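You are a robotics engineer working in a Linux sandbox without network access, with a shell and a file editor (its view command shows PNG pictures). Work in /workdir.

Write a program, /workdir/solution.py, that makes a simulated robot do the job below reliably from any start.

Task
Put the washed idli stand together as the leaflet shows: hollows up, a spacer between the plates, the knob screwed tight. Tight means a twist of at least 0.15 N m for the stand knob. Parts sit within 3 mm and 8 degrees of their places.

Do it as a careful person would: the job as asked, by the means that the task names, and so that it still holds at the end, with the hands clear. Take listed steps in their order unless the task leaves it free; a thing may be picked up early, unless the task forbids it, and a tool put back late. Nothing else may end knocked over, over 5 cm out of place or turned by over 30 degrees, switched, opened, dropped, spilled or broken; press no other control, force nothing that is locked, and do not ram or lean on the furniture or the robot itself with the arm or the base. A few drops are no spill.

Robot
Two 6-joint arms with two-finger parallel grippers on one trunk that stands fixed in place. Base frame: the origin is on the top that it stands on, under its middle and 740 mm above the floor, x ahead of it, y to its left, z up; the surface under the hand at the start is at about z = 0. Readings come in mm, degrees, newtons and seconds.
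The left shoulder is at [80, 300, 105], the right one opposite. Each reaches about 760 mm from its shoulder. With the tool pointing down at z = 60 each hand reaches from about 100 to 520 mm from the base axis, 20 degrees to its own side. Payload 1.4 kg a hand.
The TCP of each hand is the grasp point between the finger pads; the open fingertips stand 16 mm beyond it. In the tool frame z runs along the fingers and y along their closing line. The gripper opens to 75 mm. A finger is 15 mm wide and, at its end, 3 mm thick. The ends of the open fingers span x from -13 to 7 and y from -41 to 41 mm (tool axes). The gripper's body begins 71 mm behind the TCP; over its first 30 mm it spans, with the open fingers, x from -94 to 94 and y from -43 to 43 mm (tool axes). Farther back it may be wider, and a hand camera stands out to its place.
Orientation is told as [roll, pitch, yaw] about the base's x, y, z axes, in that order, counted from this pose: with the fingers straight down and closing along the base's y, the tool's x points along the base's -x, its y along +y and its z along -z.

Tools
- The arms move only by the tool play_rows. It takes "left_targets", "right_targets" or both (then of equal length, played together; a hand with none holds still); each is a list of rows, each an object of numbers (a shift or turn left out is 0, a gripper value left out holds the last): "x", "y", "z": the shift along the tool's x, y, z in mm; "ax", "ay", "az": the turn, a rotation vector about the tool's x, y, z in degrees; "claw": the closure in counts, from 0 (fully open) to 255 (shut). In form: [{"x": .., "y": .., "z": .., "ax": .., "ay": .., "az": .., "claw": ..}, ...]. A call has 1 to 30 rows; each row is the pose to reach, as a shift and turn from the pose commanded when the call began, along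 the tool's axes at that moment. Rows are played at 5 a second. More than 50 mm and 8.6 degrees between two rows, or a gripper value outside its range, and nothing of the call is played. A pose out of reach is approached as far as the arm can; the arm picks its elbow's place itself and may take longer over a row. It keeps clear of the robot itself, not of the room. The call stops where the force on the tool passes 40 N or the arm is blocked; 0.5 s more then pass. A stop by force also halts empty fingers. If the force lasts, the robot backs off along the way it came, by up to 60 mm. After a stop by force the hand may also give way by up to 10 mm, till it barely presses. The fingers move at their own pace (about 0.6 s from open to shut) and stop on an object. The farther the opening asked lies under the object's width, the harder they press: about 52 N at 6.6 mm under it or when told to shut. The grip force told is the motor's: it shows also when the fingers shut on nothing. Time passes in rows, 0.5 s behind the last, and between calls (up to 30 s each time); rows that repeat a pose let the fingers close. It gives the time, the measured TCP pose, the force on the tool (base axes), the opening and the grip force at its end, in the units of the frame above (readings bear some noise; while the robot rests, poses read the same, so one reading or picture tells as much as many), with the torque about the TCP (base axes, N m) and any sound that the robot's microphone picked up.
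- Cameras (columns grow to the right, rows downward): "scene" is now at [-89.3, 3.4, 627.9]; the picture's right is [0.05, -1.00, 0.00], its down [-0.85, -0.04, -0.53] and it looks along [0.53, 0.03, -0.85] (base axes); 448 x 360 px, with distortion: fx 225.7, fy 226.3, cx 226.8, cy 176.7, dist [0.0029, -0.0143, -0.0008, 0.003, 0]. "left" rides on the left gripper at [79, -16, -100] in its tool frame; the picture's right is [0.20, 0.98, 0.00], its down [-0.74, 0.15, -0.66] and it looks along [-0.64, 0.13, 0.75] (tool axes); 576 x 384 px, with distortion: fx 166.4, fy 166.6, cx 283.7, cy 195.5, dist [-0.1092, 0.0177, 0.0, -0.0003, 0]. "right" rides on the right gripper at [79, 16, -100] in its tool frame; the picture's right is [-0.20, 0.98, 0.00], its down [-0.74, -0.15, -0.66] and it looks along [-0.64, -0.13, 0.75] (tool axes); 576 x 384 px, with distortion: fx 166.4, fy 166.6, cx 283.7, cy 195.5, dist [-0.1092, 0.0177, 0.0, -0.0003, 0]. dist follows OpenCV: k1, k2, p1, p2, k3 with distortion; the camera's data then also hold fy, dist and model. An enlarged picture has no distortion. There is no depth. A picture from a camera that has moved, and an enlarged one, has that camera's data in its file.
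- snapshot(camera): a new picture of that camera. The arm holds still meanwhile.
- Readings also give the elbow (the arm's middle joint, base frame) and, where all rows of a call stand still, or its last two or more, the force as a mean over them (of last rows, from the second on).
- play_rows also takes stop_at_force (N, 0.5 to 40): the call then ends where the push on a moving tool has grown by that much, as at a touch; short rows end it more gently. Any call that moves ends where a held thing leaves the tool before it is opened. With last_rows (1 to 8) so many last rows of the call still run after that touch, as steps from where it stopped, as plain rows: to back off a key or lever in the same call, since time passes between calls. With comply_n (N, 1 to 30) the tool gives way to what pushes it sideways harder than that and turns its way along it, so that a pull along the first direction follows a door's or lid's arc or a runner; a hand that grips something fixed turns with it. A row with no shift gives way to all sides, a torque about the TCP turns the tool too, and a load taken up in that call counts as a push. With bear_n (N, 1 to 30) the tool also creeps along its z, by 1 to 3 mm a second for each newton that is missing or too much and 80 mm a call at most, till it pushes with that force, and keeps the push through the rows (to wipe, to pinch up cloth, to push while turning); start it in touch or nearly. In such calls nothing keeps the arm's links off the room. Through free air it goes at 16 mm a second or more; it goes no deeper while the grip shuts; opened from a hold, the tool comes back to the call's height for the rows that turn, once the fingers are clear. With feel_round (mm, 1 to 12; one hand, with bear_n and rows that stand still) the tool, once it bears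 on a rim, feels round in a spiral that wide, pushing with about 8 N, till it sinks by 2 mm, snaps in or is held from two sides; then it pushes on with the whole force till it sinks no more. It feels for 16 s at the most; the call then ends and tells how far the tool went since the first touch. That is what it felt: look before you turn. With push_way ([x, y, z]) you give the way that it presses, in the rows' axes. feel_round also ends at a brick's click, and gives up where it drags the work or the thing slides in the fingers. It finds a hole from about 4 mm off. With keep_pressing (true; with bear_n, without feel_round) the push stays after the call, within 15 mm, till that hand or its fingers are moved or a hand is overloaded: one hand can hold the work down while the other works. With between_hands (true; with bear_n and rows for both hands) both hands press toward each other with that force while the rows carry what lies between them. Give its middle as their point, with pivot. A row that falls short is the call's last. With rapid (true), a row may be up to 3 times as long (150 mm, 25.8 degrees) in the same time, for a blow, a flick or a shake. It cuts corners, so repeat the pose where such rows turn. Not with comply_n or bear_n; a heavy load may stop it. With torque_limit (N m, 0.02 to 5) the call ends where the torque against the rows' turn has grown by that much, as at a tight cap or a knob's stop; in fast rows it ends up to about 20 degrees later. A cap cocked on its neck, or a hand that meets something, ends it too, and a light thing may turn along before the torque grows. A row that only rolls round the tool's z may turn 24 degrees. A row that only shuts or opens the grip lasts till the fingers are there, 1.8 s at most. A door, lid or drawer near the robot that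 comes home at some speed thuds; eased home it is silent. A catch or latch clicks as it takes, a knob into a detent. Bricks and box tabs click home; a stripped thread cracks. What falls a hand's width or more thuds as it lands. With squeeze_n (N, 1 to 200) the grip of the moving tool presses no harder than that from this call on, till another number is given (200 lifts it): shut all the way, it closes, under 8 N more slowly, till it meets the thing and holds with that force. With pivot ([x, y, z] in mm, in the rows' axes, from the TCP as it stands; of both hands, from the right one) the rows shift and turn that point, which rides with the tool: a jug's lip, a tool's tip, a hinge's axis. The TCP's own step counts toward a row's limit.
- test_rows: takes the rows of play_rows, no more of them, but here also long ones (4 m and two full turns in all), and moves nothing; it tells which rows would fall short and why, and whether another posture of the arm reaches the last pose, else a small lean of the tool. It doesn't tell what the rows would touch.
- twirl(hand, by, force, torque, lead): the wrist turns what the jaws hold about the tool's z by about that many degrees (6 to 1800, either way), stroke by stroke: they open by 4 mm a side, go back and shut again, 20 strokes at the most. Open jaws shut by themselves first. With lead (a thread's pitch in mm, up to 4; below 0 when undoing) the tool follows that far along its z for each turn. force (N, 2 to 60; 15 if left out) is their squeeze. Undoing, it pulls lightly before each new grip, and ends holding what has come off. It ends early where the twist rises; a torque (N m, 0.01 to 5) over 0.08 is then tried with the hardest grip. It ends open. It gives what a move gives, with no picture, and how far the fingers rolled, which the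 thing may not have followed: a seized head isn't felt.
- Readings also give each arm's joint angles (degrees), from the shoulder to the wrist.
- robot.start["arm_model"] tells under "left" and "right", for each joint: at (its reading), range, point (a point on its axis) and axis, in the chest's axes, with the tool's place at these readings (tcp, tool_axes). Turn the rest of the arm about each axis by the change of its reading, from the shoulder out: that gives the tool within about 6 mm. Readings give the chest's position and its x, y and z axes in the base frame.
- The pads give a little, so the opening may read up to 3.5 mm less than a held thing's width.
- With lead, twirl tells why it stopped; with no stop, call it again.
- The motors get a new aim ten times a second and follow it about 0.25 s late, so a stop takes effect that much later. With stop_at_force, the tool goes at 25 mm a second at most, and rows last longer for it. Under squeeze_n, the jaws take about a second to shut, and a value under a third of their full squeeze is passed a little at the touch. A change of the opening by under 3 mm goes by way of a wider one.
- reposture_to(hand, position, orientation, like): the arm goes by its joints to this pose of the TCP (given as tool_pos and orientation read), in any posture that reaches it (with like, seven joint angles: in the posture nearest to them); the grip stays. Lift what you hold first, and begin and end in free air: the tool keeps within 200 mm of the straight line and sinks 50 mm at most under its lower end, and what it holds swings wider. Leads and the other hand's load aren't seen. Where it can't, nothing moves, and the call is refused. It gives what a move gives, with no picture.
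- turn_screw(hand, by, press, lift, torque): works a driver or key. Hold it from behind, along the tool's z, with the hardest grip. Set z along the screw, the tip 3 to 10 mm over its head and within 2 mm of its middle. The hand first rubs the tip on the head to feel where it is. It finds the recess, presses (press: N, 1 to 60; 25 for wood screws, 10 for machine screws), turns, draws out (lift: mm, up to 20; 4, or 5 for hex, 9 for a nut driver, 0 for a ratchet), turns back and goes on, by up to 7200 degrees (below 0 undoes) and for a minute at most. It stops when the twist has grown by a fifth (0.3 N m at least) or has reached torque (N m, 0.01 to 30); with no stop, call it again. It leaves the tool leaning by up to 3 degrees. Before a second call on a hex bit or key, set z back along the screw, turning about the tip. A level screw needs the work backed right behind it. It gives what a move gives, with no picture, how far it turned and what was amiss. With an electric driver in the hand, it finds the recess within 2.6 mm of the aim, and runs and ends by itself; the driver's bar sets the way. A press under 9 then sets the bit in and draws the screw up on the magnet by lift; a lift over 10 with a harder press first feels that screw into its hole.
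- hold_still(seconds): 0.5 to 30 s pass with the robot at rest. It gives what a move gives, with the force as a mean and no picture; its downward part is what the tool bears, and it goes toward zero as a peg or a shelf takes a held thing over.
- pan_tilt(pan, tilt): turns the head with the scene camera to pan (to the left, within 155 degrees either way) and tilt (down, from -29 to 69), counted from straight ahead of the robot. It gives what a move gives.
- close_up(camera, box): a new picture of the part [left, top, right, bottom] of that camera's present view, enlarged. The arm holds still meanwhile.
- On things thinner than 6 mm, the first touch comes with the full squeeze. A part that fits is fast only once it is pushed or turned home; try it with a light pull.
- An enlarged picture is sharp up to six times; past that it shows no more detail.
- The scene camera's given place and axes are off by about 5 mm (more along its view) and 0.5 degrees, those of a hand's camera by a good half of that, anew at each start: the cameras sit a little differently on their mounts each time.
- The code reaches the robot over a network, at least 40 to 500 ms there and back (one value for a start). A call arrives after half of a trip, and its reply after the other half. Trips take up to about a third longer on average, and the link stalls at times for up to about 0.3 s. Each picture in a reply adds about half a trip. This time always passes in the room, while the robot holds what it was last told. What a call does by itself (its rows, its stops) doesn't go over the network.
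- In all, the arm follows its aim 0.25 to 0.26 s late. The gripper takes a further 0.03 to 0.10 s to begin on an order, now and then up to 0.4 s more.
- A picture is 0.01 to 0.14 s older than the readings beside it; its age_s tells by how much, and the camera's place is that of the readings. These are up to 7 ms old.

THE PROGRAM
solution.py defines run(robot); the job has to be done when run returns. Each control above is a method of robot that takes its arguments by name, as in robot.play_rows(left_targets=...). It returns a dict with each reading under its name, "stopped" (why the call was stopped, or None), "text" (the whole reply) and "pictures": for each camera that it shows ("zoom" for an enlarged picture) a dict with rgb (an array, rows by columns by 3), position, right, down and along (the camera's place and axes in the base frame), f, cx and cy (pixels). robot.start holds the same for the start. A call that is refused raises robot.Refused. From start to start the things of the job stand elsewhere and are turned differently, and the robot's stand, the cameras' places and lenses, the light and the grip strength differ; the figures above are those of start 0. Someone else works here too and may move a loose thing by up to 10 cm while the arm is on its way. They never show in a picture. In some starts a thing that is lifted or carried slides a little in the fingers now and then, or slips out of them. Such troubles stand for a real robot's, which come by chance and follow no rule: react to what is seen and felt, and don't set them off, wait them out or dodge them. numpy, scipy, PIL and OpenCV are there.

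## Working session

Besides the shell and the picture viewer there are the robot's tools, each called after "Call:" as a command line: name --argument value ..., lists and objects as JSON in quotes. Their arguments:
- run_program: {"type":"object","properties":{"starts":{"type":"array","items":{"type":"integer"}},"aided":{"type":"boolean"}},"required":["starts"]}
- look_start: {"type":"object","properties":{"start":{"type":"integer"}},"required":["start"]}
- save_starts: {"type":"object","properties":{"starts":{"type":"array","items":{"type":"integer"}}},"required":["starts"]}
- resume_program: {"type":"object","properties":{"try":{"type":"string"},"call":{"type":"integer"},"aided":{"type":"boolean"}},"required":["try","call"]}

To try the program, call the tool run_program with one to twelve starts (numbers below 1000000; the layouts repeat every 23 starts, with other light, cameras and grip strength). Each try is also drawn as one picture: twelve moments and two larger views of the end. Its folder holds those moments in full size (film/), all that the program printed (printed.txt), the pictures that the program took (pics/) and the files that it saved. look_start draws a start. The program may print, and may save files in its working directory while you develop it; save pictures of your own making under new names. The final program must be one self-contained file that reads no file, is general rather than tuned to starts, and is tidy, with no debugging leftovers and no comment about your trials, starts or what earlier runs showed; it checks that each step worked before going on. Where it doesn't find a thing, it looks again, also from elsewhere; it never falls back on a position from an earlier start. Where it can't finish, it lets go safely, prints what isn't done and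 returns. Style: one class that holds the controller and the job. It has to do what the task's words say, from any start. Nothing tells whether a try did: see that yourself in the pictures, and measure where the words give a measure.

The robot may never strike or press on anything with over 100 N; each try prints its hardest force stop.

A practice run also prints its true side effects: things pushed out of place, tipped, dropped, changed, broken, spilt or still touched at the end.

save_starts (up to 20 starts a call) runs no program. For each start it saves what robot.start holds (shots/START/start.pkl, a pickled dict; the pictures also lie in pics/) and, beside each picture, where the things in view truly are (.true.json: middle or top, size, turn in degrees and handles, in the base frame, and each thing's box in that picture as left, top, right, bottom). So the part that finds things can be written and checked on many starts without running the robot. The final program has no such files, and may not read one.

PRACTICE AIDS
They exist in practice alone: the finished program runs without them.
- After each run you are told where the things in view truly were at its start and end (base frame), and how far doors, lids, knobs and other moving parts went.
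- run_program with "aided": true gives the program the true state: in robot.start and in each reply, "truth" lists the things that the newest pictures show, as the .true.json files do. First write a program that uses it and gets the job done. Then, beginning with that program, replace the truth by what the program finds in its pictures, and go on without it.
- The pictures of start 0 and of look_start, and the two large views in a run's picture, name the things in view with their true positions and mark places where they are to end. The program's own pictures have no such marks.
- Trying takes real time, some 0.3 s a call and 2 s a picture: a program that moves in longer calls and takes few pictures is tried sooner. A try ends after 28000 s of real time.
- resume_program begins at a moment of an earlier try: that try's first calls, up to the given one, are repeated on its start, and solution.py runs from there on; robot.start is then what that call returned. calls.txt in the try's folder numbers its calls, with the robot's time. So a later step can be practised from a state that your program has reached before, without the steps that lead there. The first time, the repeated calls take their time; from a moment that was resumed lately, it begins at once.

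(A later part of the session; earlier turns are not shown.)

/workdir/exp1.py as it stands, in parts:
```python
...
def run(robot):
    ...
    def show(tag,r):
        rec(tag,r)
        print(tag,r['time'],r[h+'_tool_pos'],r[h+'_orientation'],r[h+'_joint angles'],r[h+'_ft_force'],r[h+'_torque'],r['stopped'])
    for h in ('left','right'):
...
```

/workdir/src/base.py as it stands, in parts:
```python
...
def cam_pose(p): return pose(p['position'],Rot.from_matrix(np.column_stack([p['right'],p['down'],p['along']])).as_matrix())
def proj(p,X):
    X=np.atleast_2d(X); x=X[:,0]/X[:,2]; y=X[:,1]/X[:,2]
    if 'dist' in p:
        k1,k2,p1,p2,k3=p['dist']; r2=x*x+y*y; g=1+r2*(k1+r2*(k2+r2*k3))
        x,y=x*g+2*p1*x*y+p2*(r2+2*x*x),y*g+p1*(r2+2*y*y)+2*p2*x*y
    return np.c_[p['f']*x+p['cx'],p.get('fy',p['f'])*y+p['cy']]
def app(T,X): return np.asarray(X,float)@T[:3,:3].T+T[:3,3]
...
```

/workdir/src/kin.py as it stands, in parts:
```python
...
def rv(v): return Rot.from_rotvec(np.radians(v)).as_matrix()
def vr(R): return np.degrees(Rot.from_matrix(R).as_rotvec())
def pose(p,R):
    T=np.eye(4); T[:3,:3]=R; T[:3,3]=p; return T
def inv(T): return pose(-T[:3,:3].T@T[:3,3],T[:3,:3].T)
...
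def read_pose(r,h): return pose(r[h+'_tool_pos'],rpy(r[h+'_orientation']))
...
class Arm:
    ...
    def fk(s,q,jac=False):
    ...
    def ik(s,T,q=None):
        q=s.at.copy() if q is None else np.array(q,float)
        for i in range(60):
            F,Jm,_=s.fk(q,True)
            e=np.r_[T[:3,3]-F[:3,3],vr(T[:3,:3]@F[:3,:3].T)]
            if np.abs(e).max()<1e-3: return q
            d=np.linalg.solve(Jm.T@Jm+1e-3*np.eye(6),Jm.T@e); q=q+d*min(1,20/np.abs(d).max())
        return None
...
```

View /workdir/v/m.png

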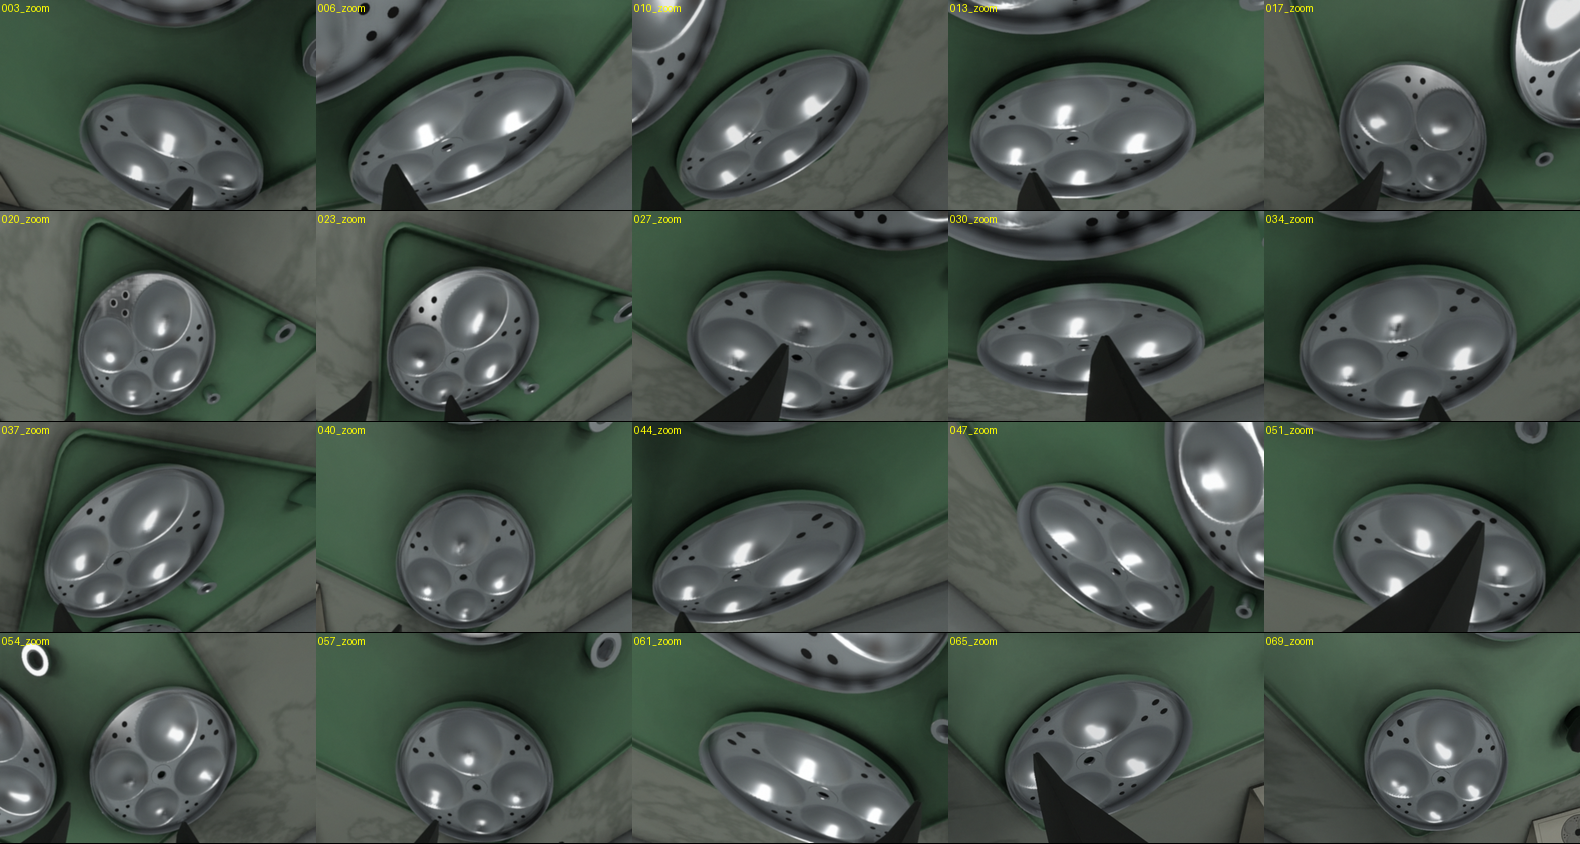

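```bash
cd /workdir; cat > lib.py <<'E'
import sys,glob
exec(open('/workdir/src/kin.py').read()); exec(open('/workdir/src/base.py').read())
np.set_printoptions(precision=2,suppress=True,linewidth=160)
def load(d): return pickle.load(open(f'/workdir/runs/{d}/log.pkl','rb'))
def spots(p):
    g=cv2.GaussianBlur(p['rgb'].astype(np.float32).mean(2),(0,0),0.8)
    bg=cv2.morphologyEx(g,cv2.MORPH_CLOSE,cv2.getStructuringElement(cv2.MORPH_ELLIPSE,(31,31)))
    d=1-g/np.maximum(bg,1)
    n,lab,st,ce=cv2.connectedComponentsWithStats((d>0.42).astype(np.uint8))
    out=[]
    for i in range(1,n):
        x,y,w,h,a=st[i]
        if a<6 or a>900 or x==0 or y==0 or x+w>=g.shape[1] or y+h>=g.shape[0]: continue
        ys,xs=np.nonzero(lab[y:y+h,x:x+w]==i); C=np.cov(xs,ys)+np.eye(2)/12
        ev=np.linalg.eigvalsh(C)
        if a/(4*np.pi*np.sqrt(ev.prod()))<0.9 or ev[1]>25*ev[0]: continue
        out.append([ce[i,0],ce[i,1],a])
    return np.array(out).reshape(-1,3)
def rays(p,uv): return np.c_[(uv[:,0]-p['cx'])/p['f'],(uv[:,1]-p['cy'])/p['f'],np.ones(len(uv))]
def onplane(p,C,uv,z):
    d=rays(p,uv)@C[:3,:3].T; return C[:3,3]+d*((z-C[2,3])/d[:,2])[:,None]
E
python3 -c "
from lib import *
L=load('006_start0')
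for e in L['log'][-4:]:
    p=e['pic']; s=spots(p); X=onplane(p,cam_pose(p),s,17)
    c=e['tag'][1]; D=X-c; k=np.hypot(D[:,0],D[:,1])<80; X=X[k]; s=s[k]
    i=np.argmin(np.hypot(*(X-c)[:,:2].T)); D=X-X[i]
    print(c,X[i],[t['yaw'] for t in e['truth'] if t['centre']==list(c)])
    print(np.c_[np.hypot(D[:,0],D[:,1]),np.degrees(np.arctan2(D[:,1],D[:,0]))%90,s[:,2]].T)
"
```

```text
[267. 335.  16.] [255.22 326.99  17.  ] [-95.0]
[[ 66.72  66.45  53.86  66.28  53.45  62.37  35.62   0.    53.48  66.29  52.29  66.19  65.08  65.21]
 [ 46.15  47.09  40.52  35.69  41.59  69.73  30.56   0.    39.75  34.35  40.35  45.68  46.26  34.55]
 [ 58.    54.    58.    59.    59.   158.    93.   178.    71.    64.    70.    71.    67.    77.  ]]
[ 227. -221.   16.] [ 221.16 -224.83   17.  ] [-62.0]
[[ 67.49  67.61  54.43  66.88  53.87  66.83   0.    67.55  54.42  67.38  53.52  66.75  66.6 ]
 [ 79.07  67.78  73.32  67.87  73.52  79.34   0.    80.1   74.42  68.71  73.93  68.01  79.67]
 [ 67.    67.    68.    72.    72.    74.   199.    75.    78.    80.    81.    92.    90.  ]]
[435. 431.  16.] [420.25 421.73  17.  ] [-55.0]
[[ 53.98  46.95  66.51   0.    65.19  52.07  64.91  52.52  65.59]
 [ 81.21  64.48  75.23   0.    87.35  81.58  75.66  79.36  73.85]
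 [ 39.    21.    19.   111.    45.    44.    50.    46.    49.  ]]
[ 401. -306.   16.] [ 396.   -309.71   17.  ] [-22.0]
[[ 67.29  67.09  54.13  68.23  55.12  68.39   0.    66.91  53.54  66.77  53.44  66.5   66.42]
 [ 17.6   29.17  23.35  29.75  24.29  18.62   0.    17.85  23.42  29.28  24.74  30.43  18.75]
 [ 47.    47.    46.    47.    50.    50.   143.    54.    52.    58.    61.    61.    61.  ]]
```

```bash
cd /workdir; cat >> lib.py <<'E'
from scipy.optimize import least_squares
def model(ri=54,ro=67,da=0.1):
    return np.array([[r*np.cos(a),r*np.sin(a),0] for k in range(4) for r,a in ((ri,np.pi/4+k*np.pi/2),(ro,np.pi/4+k*np.pi/2-da),(ro,np.pi/4+k*np.pi/2+da))])
HOLES=model()
def nudge(T,v): return pose(T[:3,3]+v[:3],rv(v[3:6])@T[:3,:3])
def refine_spot(p,uv,M,T):
    g=p['rgb'].astype(np.float32).mean(2); out=[]
    for u,m in zip(uv,M):
        A=(proj(p,app(T,m+np.array([[1,0,0],[0,1,0]])))-proj(p,app(T,m))).T
        gx,gy=np.meshgrid(*[np.linspace(-4.5,4.5,31)]*2); rr=np.hypot(gx,gy); c=u.copy()
        for it in range(3):
            P=c+np.stack([gx,gy],-1)@A.T
            v=cv2.remap(g,P[...,0].astype(np.float32),P[...,1].astype(np.float32),cv2.INTER_LINEAR,borderMode=cv2.BORDER_REPLICATE)
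            o=(rr>3.7)&(rr<4.6); co=np.linalg.lstsq(np.c_[gx[o],gy[o],np.ones(o.sum())],v[o],rcond=None)[0]
            w=np.clip(0.85-v/np.maximum(co[0]*gx+co[1]*gy+co[2],1),0,0.4)*(rr<4)
            if w.sum()<=0: break
            c=c+A@np.array([(w*gx).sum(),(w*gy).sum()])/w.sum()
        out.append(c)
    return np.array(out)
def find_plate(p,C,near,z=17,reach=60):
    s=spots(p); X=onplane(p,C,s,z); k=np.hypot(*(X[:,:2]-near[:2]).T)<85+reach; s=s[k]; X=X[k]
    if len(s)<5: return None
    Z=X[:,0]+1j*X[:,1]; M=HOLES[:,0]+1j*HOLES[:,1]; hy=[]
    for a in range(3):
        for b in range(3,12):
            k=(Z[None,:]-Z[:,None])/(M[b]-M[a]); c=Z[:,None]-k*M[a]
            ok=(abs(k)>0.75)&(abs(k)<1.3)&(abs(c-near[0]-1j*near[1])<reach)
            hy+=list(zip(k[ok],c[ok]))
    if not hy: return None
    k,c=np.array(hy).T; d=abs((k[:,None]*M+c[:,None])[:,:,None]-Z).min(2); sc=np.exp(-(d/5)**2).sum(1)
    best=None
    for i in np.argsort(-sc)[:8]:
        T=inv(C)@pose([c[i].real,c[i].imag,z],rv([0,0,np.degrees(np.angle(k[i]))])); T[:3,3]/=abs(k[i]); T0=T
        for tol in (7,6,4,2,1):
            d=np.linalg.norm(onplane(p,inv(T),s,0)[None]-HOLES[:,None],axis=2); j=d.argmin(1); m=(d.min(1)<tol)&(d.argmin(0)[j]==np.arange(12))
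            if m.sum()<5: break
            f=lambda v: np.r_[(proj(p,app(nudge(T0,v),HOLES[m]))-s[j[m],:2]).ravel(),v[3:]/6]
            r=least_squares(f,np.zeros(6),loss='soft_l1'); T=nudge(T0,r.x)
        else:
            if best is None or m.sum()>best[1].sum(): best=(T,m,s[j[m],:2])
            if m.sum()>=10: break
    if best is None: return None
    T,m,uv=best; uv=refine_spot(p,uv,HOLES[m],T)
    r=least_squares(lambda v:(proj(p,app(nudge(T,v),HOLES[m]))-uv).ravel(),np.zeros(6),loss='soft_l1',f_scale=0.3)
    return nudge(T,r.x),m,uv,np.sqrt(np.mean(r.fun**2))
E
cat > an2.py <<'E'
from lib import *
out=[]
for st in (0,1,2):
    L=load(f'006_start{st}'); line=''
    for e in L['log']:
        p=e['pic']; C=cam_pose(p); r=find_plate(p,C,e['tag'][1])
        if r is None: line+=' X'; continue
        T,m,uv,rms=r; line+=f' {m.sum()}/{rms:.2f}'
        yaw=[t['yaw'] for t in L['start']['truth'] if t['centre']==list(e['tag'][1])][0]
        out.append(dict(st=st,cam=e['cam'],T=T,m=m,uv=uv,p=p,C=C,c=e['tag'][1],yaw=yaw,read=e['read'],rms=rms))
    print(line)
pickle.dump(out,open('v/an2.pkl','wb'))
good=[o for o in out if o['m'].sum()>=11][::2]
def f(v):
    M=model(v[0],67,v[1]); return np.concatenate([(proj(o['p'],app(nudge(o['T'],v[2+6*i:8+6*i]),M[o['m']]))-o['uv']).ravel() for i,o in enumerate(good)])
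r=least_squares(f,np.r_[54,0.1,np.zeros(6*len(good))],loss='soft_l1',f_scale=0.3,max_nfev=10); print(r.x[:2],r.x[1]*1000,np.sqrt(np.mean(r.fun**2)))
E
time python3 an2.py
```

```text
 9/0.06 9/0.32 11/0.06 10/0.07 12/0.06 10/0.03 9/0.03 9/0.35 X 11/0.03 11/0.04 10/0.03 9/0.02 9/0.04 8/0.02 12/0.05 12/0.05 10/0.21 10/0.03 11/0.04 12/0.06 12/0.04 12/0.03 12/0.02 12/0.05 12/0.17 12/0.02 9/0.02 12/0.03 12/0.03 11/0.05 7/0.02 12/0.04 10/0.02 12/0.03 9/0.02 11/0.03 12/0.02 8/0.10 12/0.03
 10/0.56 9/0.02 12/0.07 11/0.02 12/0.04 11/0.04 12/0.03 10/0.03 9/0.02 12/0.02 12/0.03 11/0.03 12/0.08 12/0.02 9/0.03 12/0.02 12/0.08 12/0.03 12/0.04 11/0.05 12/0.39 10/0.04 12/0.03 9/0.02 10/0.02 9/0.02 X 12/0.03 12/0.03 12/0.02 9/0.02 11/0.22 11/0.02 11/0.04 12/0.06 10/0.02 12/0.03 12/0.03 10/0.04 10/0.04
 11/0.04 10/0.04 12/0.04 12/0.03 12/0.02 12/0.04 11/0.04 12/0.09 12/0.03 12/0.05 12/0.04 9/0.02 9/0.16 9/0.02 12/0.03 12/0.03 12/0.04 12/0.27 10/0.03 10/0.02 11/0.03 10/0.03 12/0.02 5/0.03 12/0.03 12/0.04 12/0.02 10/0.02 9/0.15 12/0.04 12/0.05 10/0.18 9/0.02 12/0.03 12/0.02 12/0.03 12/0.04 12/0.03 12/0.02 12/0.03
[53.99  0.1 ] 100.0015875842007 0.05930293524396943
real	0m13.469s
user	0m13.721s
sys	0m0.415s
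```

```bash
cd /workdir; cat > an3.py <<'E'
from lib import *
out=pickle.load(open('v/an2.pkl','rb'))
def Tw(o,z=17):
    W=o['C']@o['T']; y=np.degrees(np.arctan2(W[1,0],W[0,0])); y=o['yaw']+90*round((y-o['yaw'])/90)
    return pose([o['c'][0],o['c'][1],z],rv([0,0,y]))
for st in (0,1,2):
    L=load(f'006_start{st}')
    for o in out:
        if o['st']==st and o['cam']=='scene':
            Ct=Tw(o)@inv(o['T']); print('scene',Ct[:3,3]-o['C'][:3,3],vr(Ct[:3,:3]@o['C'][:3,:3].T),(o['C']@o['T'])[:3,3]-o['c'])
    for h in ('left','right'):
        A=Arm(L['start'],h); O=[o for o in out if o['st']==st and o['cam']==h and o['rms']<0.1 and o['m'].sum()>=8]
        for o in O:
            o['tool']=read_pose(o['read'],h); o['q']=A.ik(o['tool'],np.array(o['read'][h+'_joint angles'])[J]); o['mount']=inv(o['tool'])@o['C']
            Tt=Tw(o)@inv(o['T'])@inv(o['mount']); o['err']=np.r_[Tt[:3,3]-o['tool'][:3,3],vr(Tt[:3,:3]@o['tool'][:3,:3].T)]
            F,Jm,P=A.fk(o['q'],True); o['dq']=np.linalg.solve(Jm,o['err'])
            o['g']=np.array([np.cross((F[:3,3]-120*F[:3,2])-P[i],[0,0,-1])@Jm[3:,i] for i in range(6)])/100
            if st==0: print(h,np.round(o['q']),o['err'],o['dq'])
        print(st,h,'mean',np.mean([o['err'] for o in O],0),'std',np.std([o['err'] for o in O],0))
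        pl=sorted({tuple(o['c']) for o in O})
        for flex in (0,1):
            def f(v):
                r=[]
                for o in O:
                    k=pl.index(tuple(o['c'])); W=nudge(Tw(o),np.r_[v[18+3*k:20+3*k],v[-1],0,0,v[20+3*k]])
                    F=A.fk(o['q']+v[:6]+flex*v[12:18]*o['g']); Tt=W@inv(o['T'])@inv(nudge(o['mount'],v[6:12]))
                    r+=list(Tt[:3,3]-F[:3,3])+list(3*vr(Tt[:3,:3]@F[:3,:3].T))
                return np.r_[r,v[:6]/5,v[6:9]/3,v[9:12]/0.3,v[12:18]/3,v[18:-1]/0.3,v[-1]/2]
            r=least_squares(f,np.zeros(19+3*len(pl))); R=r.fun[:6*len(O)].reshape(-1,6)/[1,1,1,3,3,3]
            print('  off',r.x[:6],'mount',r.x[6:12],'flex',r.x[12:18],'z',round(r.x[-1],1),'res',R.std(0))
E
python3 an3.py
```

```text
scene [2.86 0.7  1.88] [ 0.58 -0.19 -0.46] [-7.59 -4.06 -5.38]
scene [6.05 1.48 1.22] [ 0.58 -0.18 -0.64] [-5.48 -4.17  1.06]
scene [ 0.79  0.12 -0.39] [ 0.69 -0.33 -0.45] [-7.62 -3.4  -6.67]
scene [4.69 1.96 0.73] [ 0.66 -0.3  -0.59] [-4.63 -3.98  1.35]
left [-29.  -1. 114.  39.  90.  -0.] [-2.24 -6.39 -3.79  0.59  2.58 -0.51] [ 1.77  0.68 -0.4   1.69  2.15  0.27]
left [  7.  -9. 119.  58.  91. -36.] [ 0.15  1.69 -0.44  2.17  1.44 -0.86] [ 0.97  1.51 -1.03  1.2   1.96 -0.3 ]
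left [ -8. -22. 115.  60.  81.  -5.] [-2.07 -0.09 -4.75  1.92  1.81 -0.43] [ 1.64  0.84 -0.05  0.73  2.46  0.05]
left [-25.  22.  82.  70.  89.  49.] [-2.77 -4.41 -1.58  0.72  2.57 -1.22] [ 1.22  1.15 -1.49  2.36  1.73 -0.2 ]
left [ -3. -15. 109.  74.  90.  -0.] [-0.55  1.18 -1.43  2.    1.59 -0.83] [ 1.37  1.22 -0.61  0.88  2.14  0.08]
left [  5.  -9. 121.  60.  90.   0.] [ 0.97  2.63 -0.32  2.33  1.24 -0.93] [ 1.02  1.57 -1.17  1.05  2.2  -0.23]
left [ -8.  -7. 105.  61.  90.   0.] [-2.39 -1.14 -2.42  1.71  2.02 -0.79] [ 1.39  1.   -0.66  1.4   2.07 -0.19]
left [ 20. -12. 118.  64.  90.  11.] [ 2.35  4.86 -1.46  2.93  0.73 -1.01] [ 0.58  1.78 -1.15  1.07  2.39 -0.84]
left [-17.  17.  79.  66.  90.   0.] [-2.2  -2.34 -0.98  1.19  2.23 -0.68] [ 1.06  1.12 -1.49  2.15  1.82 -0.21]
left [ -4.   4. 109.  38.  90.   0.] [-2.24  0.12 -3.03  1.94  1.98 -0.28] [ 0.99  1.15 -1.11  1.81  2.15 -0.37]
left [-35. -16. 124.  61.  88.  51.] [-3.73 -5.51 -3.61  0.27  2.52 -1.1 ] [ 1.92  0.6  -0.02  1.3   1.8   0.47]
left [-35.   1.  97.  71.  90. -18.] [-0.55 -6.3  -0.81  0.01  2.33 -1.12] [ 1.78  0.78 -0.57  1.68  1.46  0.39]
left [-13.   6.  95.  68.  90. -78.] [-1.04 -3.83 -1.1   1.01  2.04 -0.97] [ 1.32  1.03 -0.91  1.64  1.47  0.08]
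left [-23.   9.  89.  64.  90.  -0.] [-1.95 -4.48 -1.52  0.86  2.42 -0.93] [ 1.43  1.01 -1.08  1.98  1.8  -0.05]
0 left mean [-1.3  -1.71 -1.95  1.4   1.96 -0.83] std [1.57 3.44 1.31 0.83 0.53 0.26]
  off [ 1.24  0.62 -0.28  1.23  1.68 -0.76] mount [-1.14  0.58 -1.1  -0.11  0.13 -0.01] flex [ 0. -0.  0. -0.  0.  0.] z 1.0 res [1.1  1.73 1.07 0.31 0.17 0.09]
  off [ 1.25  1.41 -2.02  1.72  1.62 -0.74] mount [-0.43  0.72  1.18 -0.19  0.02 -0.01] flex [ 0.   -0.27  0.52  0.97 -0.02  0.99] z 0.2 res [0.69 1.77 0.46 0.32 0.24 0.09]
right [-19.  -4. 106.  73.  90.   0.] [-4.36 -0.8   4.91 -1.1  -1.88 -0.96] [-0.3  -2.77  1.24 -0.61  0.49  0.62]
right [ -6.  -8. 105.  56.  77.  -6.] [-6.46 -2.01  5.86 -0.57 -1.9  -1.31] [-0.19 -3.16  1.86 -0.85  0.83  0.86]
right [ 13. -17. 126.  49.  90.  -0.] [-4.51  0.85  6.14 -0.3  -2.26 -1.17] [ 1.22 -3.16  1.2  -0.17  1.65  1.91]
right [-15.   2. 108.  58.  90.   0.] [-5.02 -0.36  5.56 -0.86 -1.97 -1.09] [-0.18 -3.11  2.01 -1.03  0.49  0.83]
right [-1.  2. 95. 74. 90. -0.] [-3.54  0.33  5.84 -0.72 -2.16 -0.97] [ 0.41 -2.62  1.33 -0.88  0.91  1.25]
right [ 23.   1. 100.  60.  89.  -0.] [-3.98  2.16  6.08 -0.21 -2.24 -1.04] [ 1.31 -2.41  1.33 -0.94  1.74  1.9 ]
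right [  3.  -2. 107.  62.  92. -75.] [-3.26 -0.2   8.5  -0.62 -2.03 -0.91] [ 0.49 -2.35  0.81 -0.42  1.    1.21]
right [ -3. -13. 114.  64.  90.   0.] [-4.35  0.7   5.63 -0.77 -2.16 -1.02] [ 0.59 -2.99  1.17 -0.38  1.03  1.4 ]
right [ -3.  -1. 115.  41.  90.   0.] [-6.    0.21  6.74 -0.49 -2.12 -1.17] [ 0.33 -3.4   2.31 -1.06  0.99  1.2 ]
right [ 4.  7. 94. 72. 90. -0.] [-3.14  0.21  5.66 -0.69 -2.26 -1.07] [ 0.48 -2.67  1.6  -1.13  1.05  1.42]
right [-28.  -5. 100.  65.  92. -32.] [-7.17 -0.72  5.74 -0.78 -1.73 -1.06] [-0.85 -2.72  1.47 -0.63 -0.05  0.24]
right [ -9.  -4. 109.  65.  86.  -2.] [-4.37 -0.74  5.5  -0.86 -2.02 -1.08] [-0.   -2.97  1.48 -0.69  0.73  0.97]
right [-6. 18. 75. 81. 90.  0.] [-3.75 -0.05  5.57 -0.89 -2.11 -1.  ] [ 0.17 -2.88  2.39 -1.7   0.78  1.09]
right [ -7.  -1. 112.  47.  90.   0.] [-5.41  0.95  6.52 -0.67 -2.02 -0.99] [ 0.36 -3.24  2.08 -0.94  0.88  1.11]
right [ -2.   6.  90.  84.  90. -34.] [-2.51 -0.95  5.67 -0.85 -2.15 -0.92] [ 0.13 -2.27  0.98 -0.89  0.79  1.05]
right [-32.  -8. 117.  50.  85. -44.] [-7.8  -1.82  5.87 -0.79 -1.51 -1.15] [-1.16 -2.82  1.48 -0.36 -0.12  0.04]
0 right mean [-4.73 -0.14  5.99 -0.7  -2.03 -1.06] std [1.45 1.03 0.77 0.22 0.2  0.1 ]
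  off [ 0.36 -1.45  1.46 -1.8   0.88  0.83] mount [ 3.3  -0.52 -6.37 -0.04 -0.31  0.02] flex [-0. -0. -0. -0. -0.  0.] z 0.3 res [0.39 1.5  0.86 0.28 0.04 0.06]
  off [ 0.37 -2.41  2.56 -1.67  0.89  0.86] mount [ 3.42 -0.6  -5.38 -0.04 -0.15  0.02] flex [-0.    0.34 -0.47  0.83  0.43  0.09] z -0.1 res [0.39 1.56 0.49 0.28 0.1  0.07]
scene [  7.02  -2.02 -11.77] [-0.3  -0.16  0.14] [-8.19  4.3  12.89]
scene [  7.2   -3.3  -12.18] [-0.2  -0.14  0.23] [-9.85  4.04 11.3 ]
scene [  7.97  -2.03 -12.03] [-0.27 -0.11  0.13] [-8.3   3.58 13.6 ]
scene [  8.6   -2.87 -10.74] [-0.24 -0.02  0.18] [-10.06   3.76   9.92]
1 left mean [ 0.27  0.01 -2.92  1.36  2.3  -0.72] std [0.68 2.57 1.1  0.75 0.42 0.28]
  off [ 0.78  0.84 -0.68  1.84  1.53 -0.64] mount [-4.38 -0.36 -0.03  0.    0.26  0.03] flex [-0.  0.  0.  0.  0.  0.] z 2.5 res [0.64 1.83 0.86 0.1  0.08 0.13]
  off [ 0.77  1.3  -2.66  1.94  1.52 -0.67] mount [-3.99 -0.41  1.11 -0.01  0.35  0.03] flex [ 0.   -0.21  0.73 -0.28  0.49  0.25] z 2.2 res [0.6  1.85 0.4  0.11 0.13 0.13]
1 right mean [-2.08  3.38  3.77 -0.61  2.78  0.83] std [1.6  3.48 2.   0.85 0.26 0.19]
  off [ 0.95  1.56 -1.07  2.12  1.12 -0.53] mount [-0.5   0.92 -5.59 -0.02  0.03 -0.02] flex [-0. -0. -0. -0. -0.  0.] z -1.5 res [0.85 2.09 1.58 0.2  0.13 0.11]
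  off [ 0.93  2.98 -3.51  2.6   1.05 -0.55] mount [ 0.71  1.13 -4.09  0.11  0.1  -0.02] flex [ 0.   -0.45  0.71  0.16  0.6   0.63] z -1.3 res [0.74 2.18 0.68 0.16 0.24 0.12]
scene [-3.95 -1.08 -8.28] [-0.1  -0.77 -0.51] [-6.43  4.87  5.55]
scene [-0.35 -2.98 -7.29] [-0.12 -0.6  -0.19] [-5.11  5.4   4.26]
scene [-4.53 -0.21 -9.1 ] [-0.11 -0.8  -0.52] [-7.11  5.65  4.08]
scene [-1.77 -4.82 -8.1 ] [ 0.   -0.73 -0.14] [-5.06  5.96  2.86]
2 left mean [ 1.95  4.19 -2.03 -1.07 -2.11  5.13] std [1.23 2.82 1.48 0.8  0.36 0.21]
  off [-1.01 -1.33  1.57 -1.94 -0.24  5.13] mount [-3.07  1.78  0.08 -0.   -0.18 -0.05] flex [ 0.  0. -0.  0.  0. -0.] z 2.1 res [0.44 1.36 0.97 0.26 0.08 0.1 ]
  off [-1.   -2.46  3.57 -1.91 -0.22  5.09] mount [-2.89  1.85  1.11 -0.    0.07 -0.05] flex [-0.    0.4  -0.79  1.31  0.53  0.21] z 1.3 res [0.45 1.38 0.4  0.27 0.1  0.1 ]
2 right mean [-1.32 -0.88  0.82 -0.7  -1.06  3.49] std [1.34 0.53 0.68 0.53 0.19 0.11]
  off [ 0.1  -0.85  1.09 -1.14 -0.35 -3.48] mount [ 0.98 -0.   -1.83  0.04 -0.21 -0.01] flex [ 0. -0. -0. -0.  0. -0.] z 0.3 res [0.5  0.69 0.49 0.14 0.09 0.08]
  off [ 0.1  -1.23  1.66 -0.97 -0.34 -3.47] mount [ 1.4   0.06 -1.    0.02 -0.07 -0.01] flex [-0.    0.13 -0.31  0.69  0.57  0.4 ] z 0.1 res [0.51 0.7  0.36 0.14 0.03 0.08]
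```

```bash
cd /workdir; cat > an4.py <<'E'
from lib import *
out=pickle.load(open('v/an2.pkl','rb'))
def Tw(o,z=17.5):
    W=o['C']@o['T']; y=np.degrees(np.arctan2(W[1,0],W[0,0])); y=o['yaw']+90*round((y-o['yaw'])/90)
    return pose([o['c'][0],o['c'][1],z],rv([0,0,y]))
for st in (0,1,2):
    L=load(f'006_start{st}')
    for h in ('left','right'):
        A=Arm(L['start'],h); O=[o for o in out if o['st']==st and o['cam']==h and o['rms']<0.1 and o['m'].sum()>=8]
        for o in O:
            o['tool']=read_pose(o['read'],h); o['q']=A.ik(o['tool'],np.array(o['read'][h+'_joint angles'])[J]); o['mount']=inv(o['tool'])@o['C']
            F,Jm,P=A.fk(o['q'],True)
            o['g']=np.array([np.cross((F[:3,3]-120*F[:3,2])-P[i],[0,0,-1])@Jm[3:,i] for i in range(6)])/100
        pl=sorted({tuple(o['c']) for o in O})
        print(st,h,len(O))
        for name in ('cart','cart+off','base+off','cart+off+flex','base+off+flex','cart+off+gain'):
            def f(v):
                r=[]
                for o in O:
                    k=pl.index(tuple(o['c'])); W=nudge(Tw(o),np.r_[v[24+3*k:26+3*k],v[-1],0,0,v[26+3*k]])
                    F=A.fk(o['q']+('off' in name)*v[:6]+('flex' in name)*v[12:18]*o['g']+('gain' in name)*v[12:18]*(o['q']-A.at)/50)
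                    F=nudge(F,v[18:24]) if 'cart' in name else pose(v[18:21]+A.pt[0],rv(v[21:24]))@pose(-A.pt[0],np.eye(3))@F
                    Tt=W@inv(o['T'])@inv(nudge(o['mount'],v[6:12]))
                    r+=list(Tt[:3,3]-F[:3,3])+list(3*vr(Tt[:3,:3]@F[:3,:3].T))
                return np.r_[r,v[:6]/10,v[6:9]/6,v[9:12]/1,v[12:18]/10,v[18:24]/20,v[24:-1]/0.6,v[-1]/2]
            r=least_squares(f,np.zeros(25+3*len(pl))); R=r.fun[:6*len(O)].reshape(-1,6)/[1,1,1,3,3,3]
            print('  %-14s'%name,'res',R.std(0),*(['off',r.x[:6].round(1),'mnt',r.x[6:9].round(1),'flex',r.x[12:18].round(1),'w',r.x[18:24].round(1)] if name in('cart+off+flex','base+off+flex') else []))
E
python3 an4.py
```

```text
0 left 14
  cart           res [1.27 1.82 0.88 0.65 0.46 0.14]
  cart+off       res [0.23 0.43 0.38 0.1  0.11 0.1 ]
  base+off       res [0.27 0.41 0.29 0.06 0.12 0.11]
  cart+off+flex  res [0.18 0.41 0.34 0.07 0.08 0.08] off [ 0.2 -0.4  1.3  2.7  1.8 -1.2] mnt [-1.   0.1 -1.4] flex [ 0.   0.  -0.4  1.1  0.6  1.6] w [11.2 -4.2 -1.8 -0.1 -0.9  0.1]
  base+off+flex  res [0.22 0.39 0.16 0.04 0.07 0.08] off [ 0.1 -0.3  0.5  1.9  1.8 -1. ] mnt [-0.8  0.2 -1.9] flex [0.  0.2 0.1 0.4 0.5 1.7] w [11.5 -3.9 -3.1  0.  -1.1 -0.2]
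  cart+off+gain  res [0.21 0.42 0.36 0.11 0.07 0.09]
0 right 16
  cart           res [0.8  1.24 0.78 0.19 0.2  0.08]
  cart+off       res [0.2  0.38 0.53 0.09 0.04 0.07]
  base+off       res [0.12 0.34 0.14 0.04 0.05 0.07]
  cart+off+flex  res [0.16 0.38 0.45 0.05 0.07 0.07] off [-0.   0.8  0.  -1.1  1.1  0.7] mnt [ 1.9 -0.6 -6.3] flex [ 0.  -0.2 -0.2  0.5  0.8 -0.5] w [-7.3  3.3  0.8 -0.  -1.1 -0.1]
  base+off+flex  res [0.13 0.35 0.14 0.04 0.04 0.07] off [ 0.   0.5  0.4 -1.9  1.1  0.8] mnt [ 2.  -0.8 -6.6] flex [ 0.   0.1  0.   0.2  0.5 -0.4] w [-6.1  3.7 -1.1  0.1 -1.3  0. ]
  cart+off+gain  res [0.2  0.34 0.5  0.07 0.04 0.07]
1 left 17
  cart           res [0.73 1.84 0.59 0.51 0.27 0.17]
  cart+off       res [0.12 0.32 0.29 0.06 0.07 0.07]
  base+off       res [0.11 0.31 0.21 0.06 0.07 0.07]
  cart+off+flex  res [0.11 0.32 0.26 0.04 0.04 0.07] off [ 0.5 -0.4  0.6  2.2  1.7 -0.7] mnt [-1.9 -0.4 -1.6] flex [-0.   0.1 -0.3  0.5  0.6 -0.6] w [ 8.8 -1.5 -3.7 -0.2 -0.3  0. ]
  base+off+flex  res [0.1  0.31 0.18 0.05 0.03 0.07] off [ 0.1 -0.5  0.4  2.   1.7 -0.6] mnt [-1.9 -0.3 -1.8] flex [-0.   0.1 -0.1  0.3  0.5 -0.6] w [ 9.1 -1.6 -4.  -0.1 -0.3 -0.5]
  cart+off+gain  res [0.13 0.3  0.26 0.04 0.04 0.05]
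1 right 15
  cart           res [1.17 2.5  1.51 0.79 0.3  0.18]
  cart+off       res [0.36 0.42 0.34 0.09 0.1  0.1 ]
  base+off       res [0.32 0.39 0.13 0.07 0.1  0.1 ]
  cart+off+flex  res [0.29 0.44 0.32 0.06 0.07 0.1 ] off [ 0.4  0.3 -0.1  3.6  1.2 -0.5] mnt [ 0.8  1.5 -6.7] flex [ 0.  -0.1 -0.2  0.8  0.5  0.2] w [11.8  0.9 -3.   0.  -0.5 -0. ]
  base+off+flex  res [0.27 0.42 0.12 0.06 0.05 0.1 ] off [ 0.1  0.3 -0.3  3.3  1.2 -0.5] mnt [ 0.8  1.3 -7.4] flex [ 0.   0.  -0.   0.6  0.5  0.3] w [12.1  1.  -4.6  0.  -0.6  0.4]
  cart+off+gain  res [0.38 0.4  0.33 0.06 0.07 0.1 ]
2 left 16
  cart           res [0.58 1.12 0.9  0.24 0.11 0.09]
  cart+off       res [0.16 0.4  0.56 0.1  0.07 0.09]
  base+off       res [0.13 0.39 0.23 0.06 0.06 0.09]
  cart+off+flex  res [0.14 0.41 0.43 0.06 0.08 0.09] off [ 0.3  0.7  0.4 -0.3  0.   5.1] mnt [-3.3  1.   2.1] flex [-0.  -0.1 -0.5  0.7  0.   0.2] w [-6.8  5.4 -2.8 -0.1 -1.   0.5]
  base+off+flex  res [0.14 0.39 0.21 0.05 0.04 0.09] off [ 0.   0.5  0.3 -1.4  0.   5.5] mnt [-3.3  1.3  1.8] flex [ 0.   0.1 -0.1  0.2  0.3  0.3] w [-5.4  5.5 -3.6  0.1 -1.3 -0.2]
  cart+off+gain  res [0.12 0.39 0.54 0.1  0.06 0.09]
2 right 15
  cart           res [0.26 0.55 0.58 0.17 0.08 0.08]
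  cart+off       res [0.12 0.37 0.4  0.09 0.08 0.08]
  base+off       res [0.09 0.35 0.15 0.06 0.07 0.09]
  cart+off+flex  res [0.13 0.36 0.37 0.06 0.06 0.08] off [-0.1 -0.1  0.6 -0.8 -0.1 -3.4] mnt [ 0.9 -0.8 -0.1] flex [-0.  -0.1 -0.1  0.6  0.9  0.3] w [-2.7  2.9  1.8  0.  -0.5  0.2]
  base+off+flex  res [0.12 0.34 0.14 0.04 0.03 0.09] off [-0.  -0.1  0.7 -1.1 -0.  -3.6] mnt [ 1.  -0.9 -1. ] flex [ 0.   0.1 -0.1  0.4  0.8  0.2] w [-2.1  3.1 -0.1  0.1 -0.7 -0.1]
  cart+off+gain  res [0.16 0.37 0.36 0.07 0.05 0.09]
```

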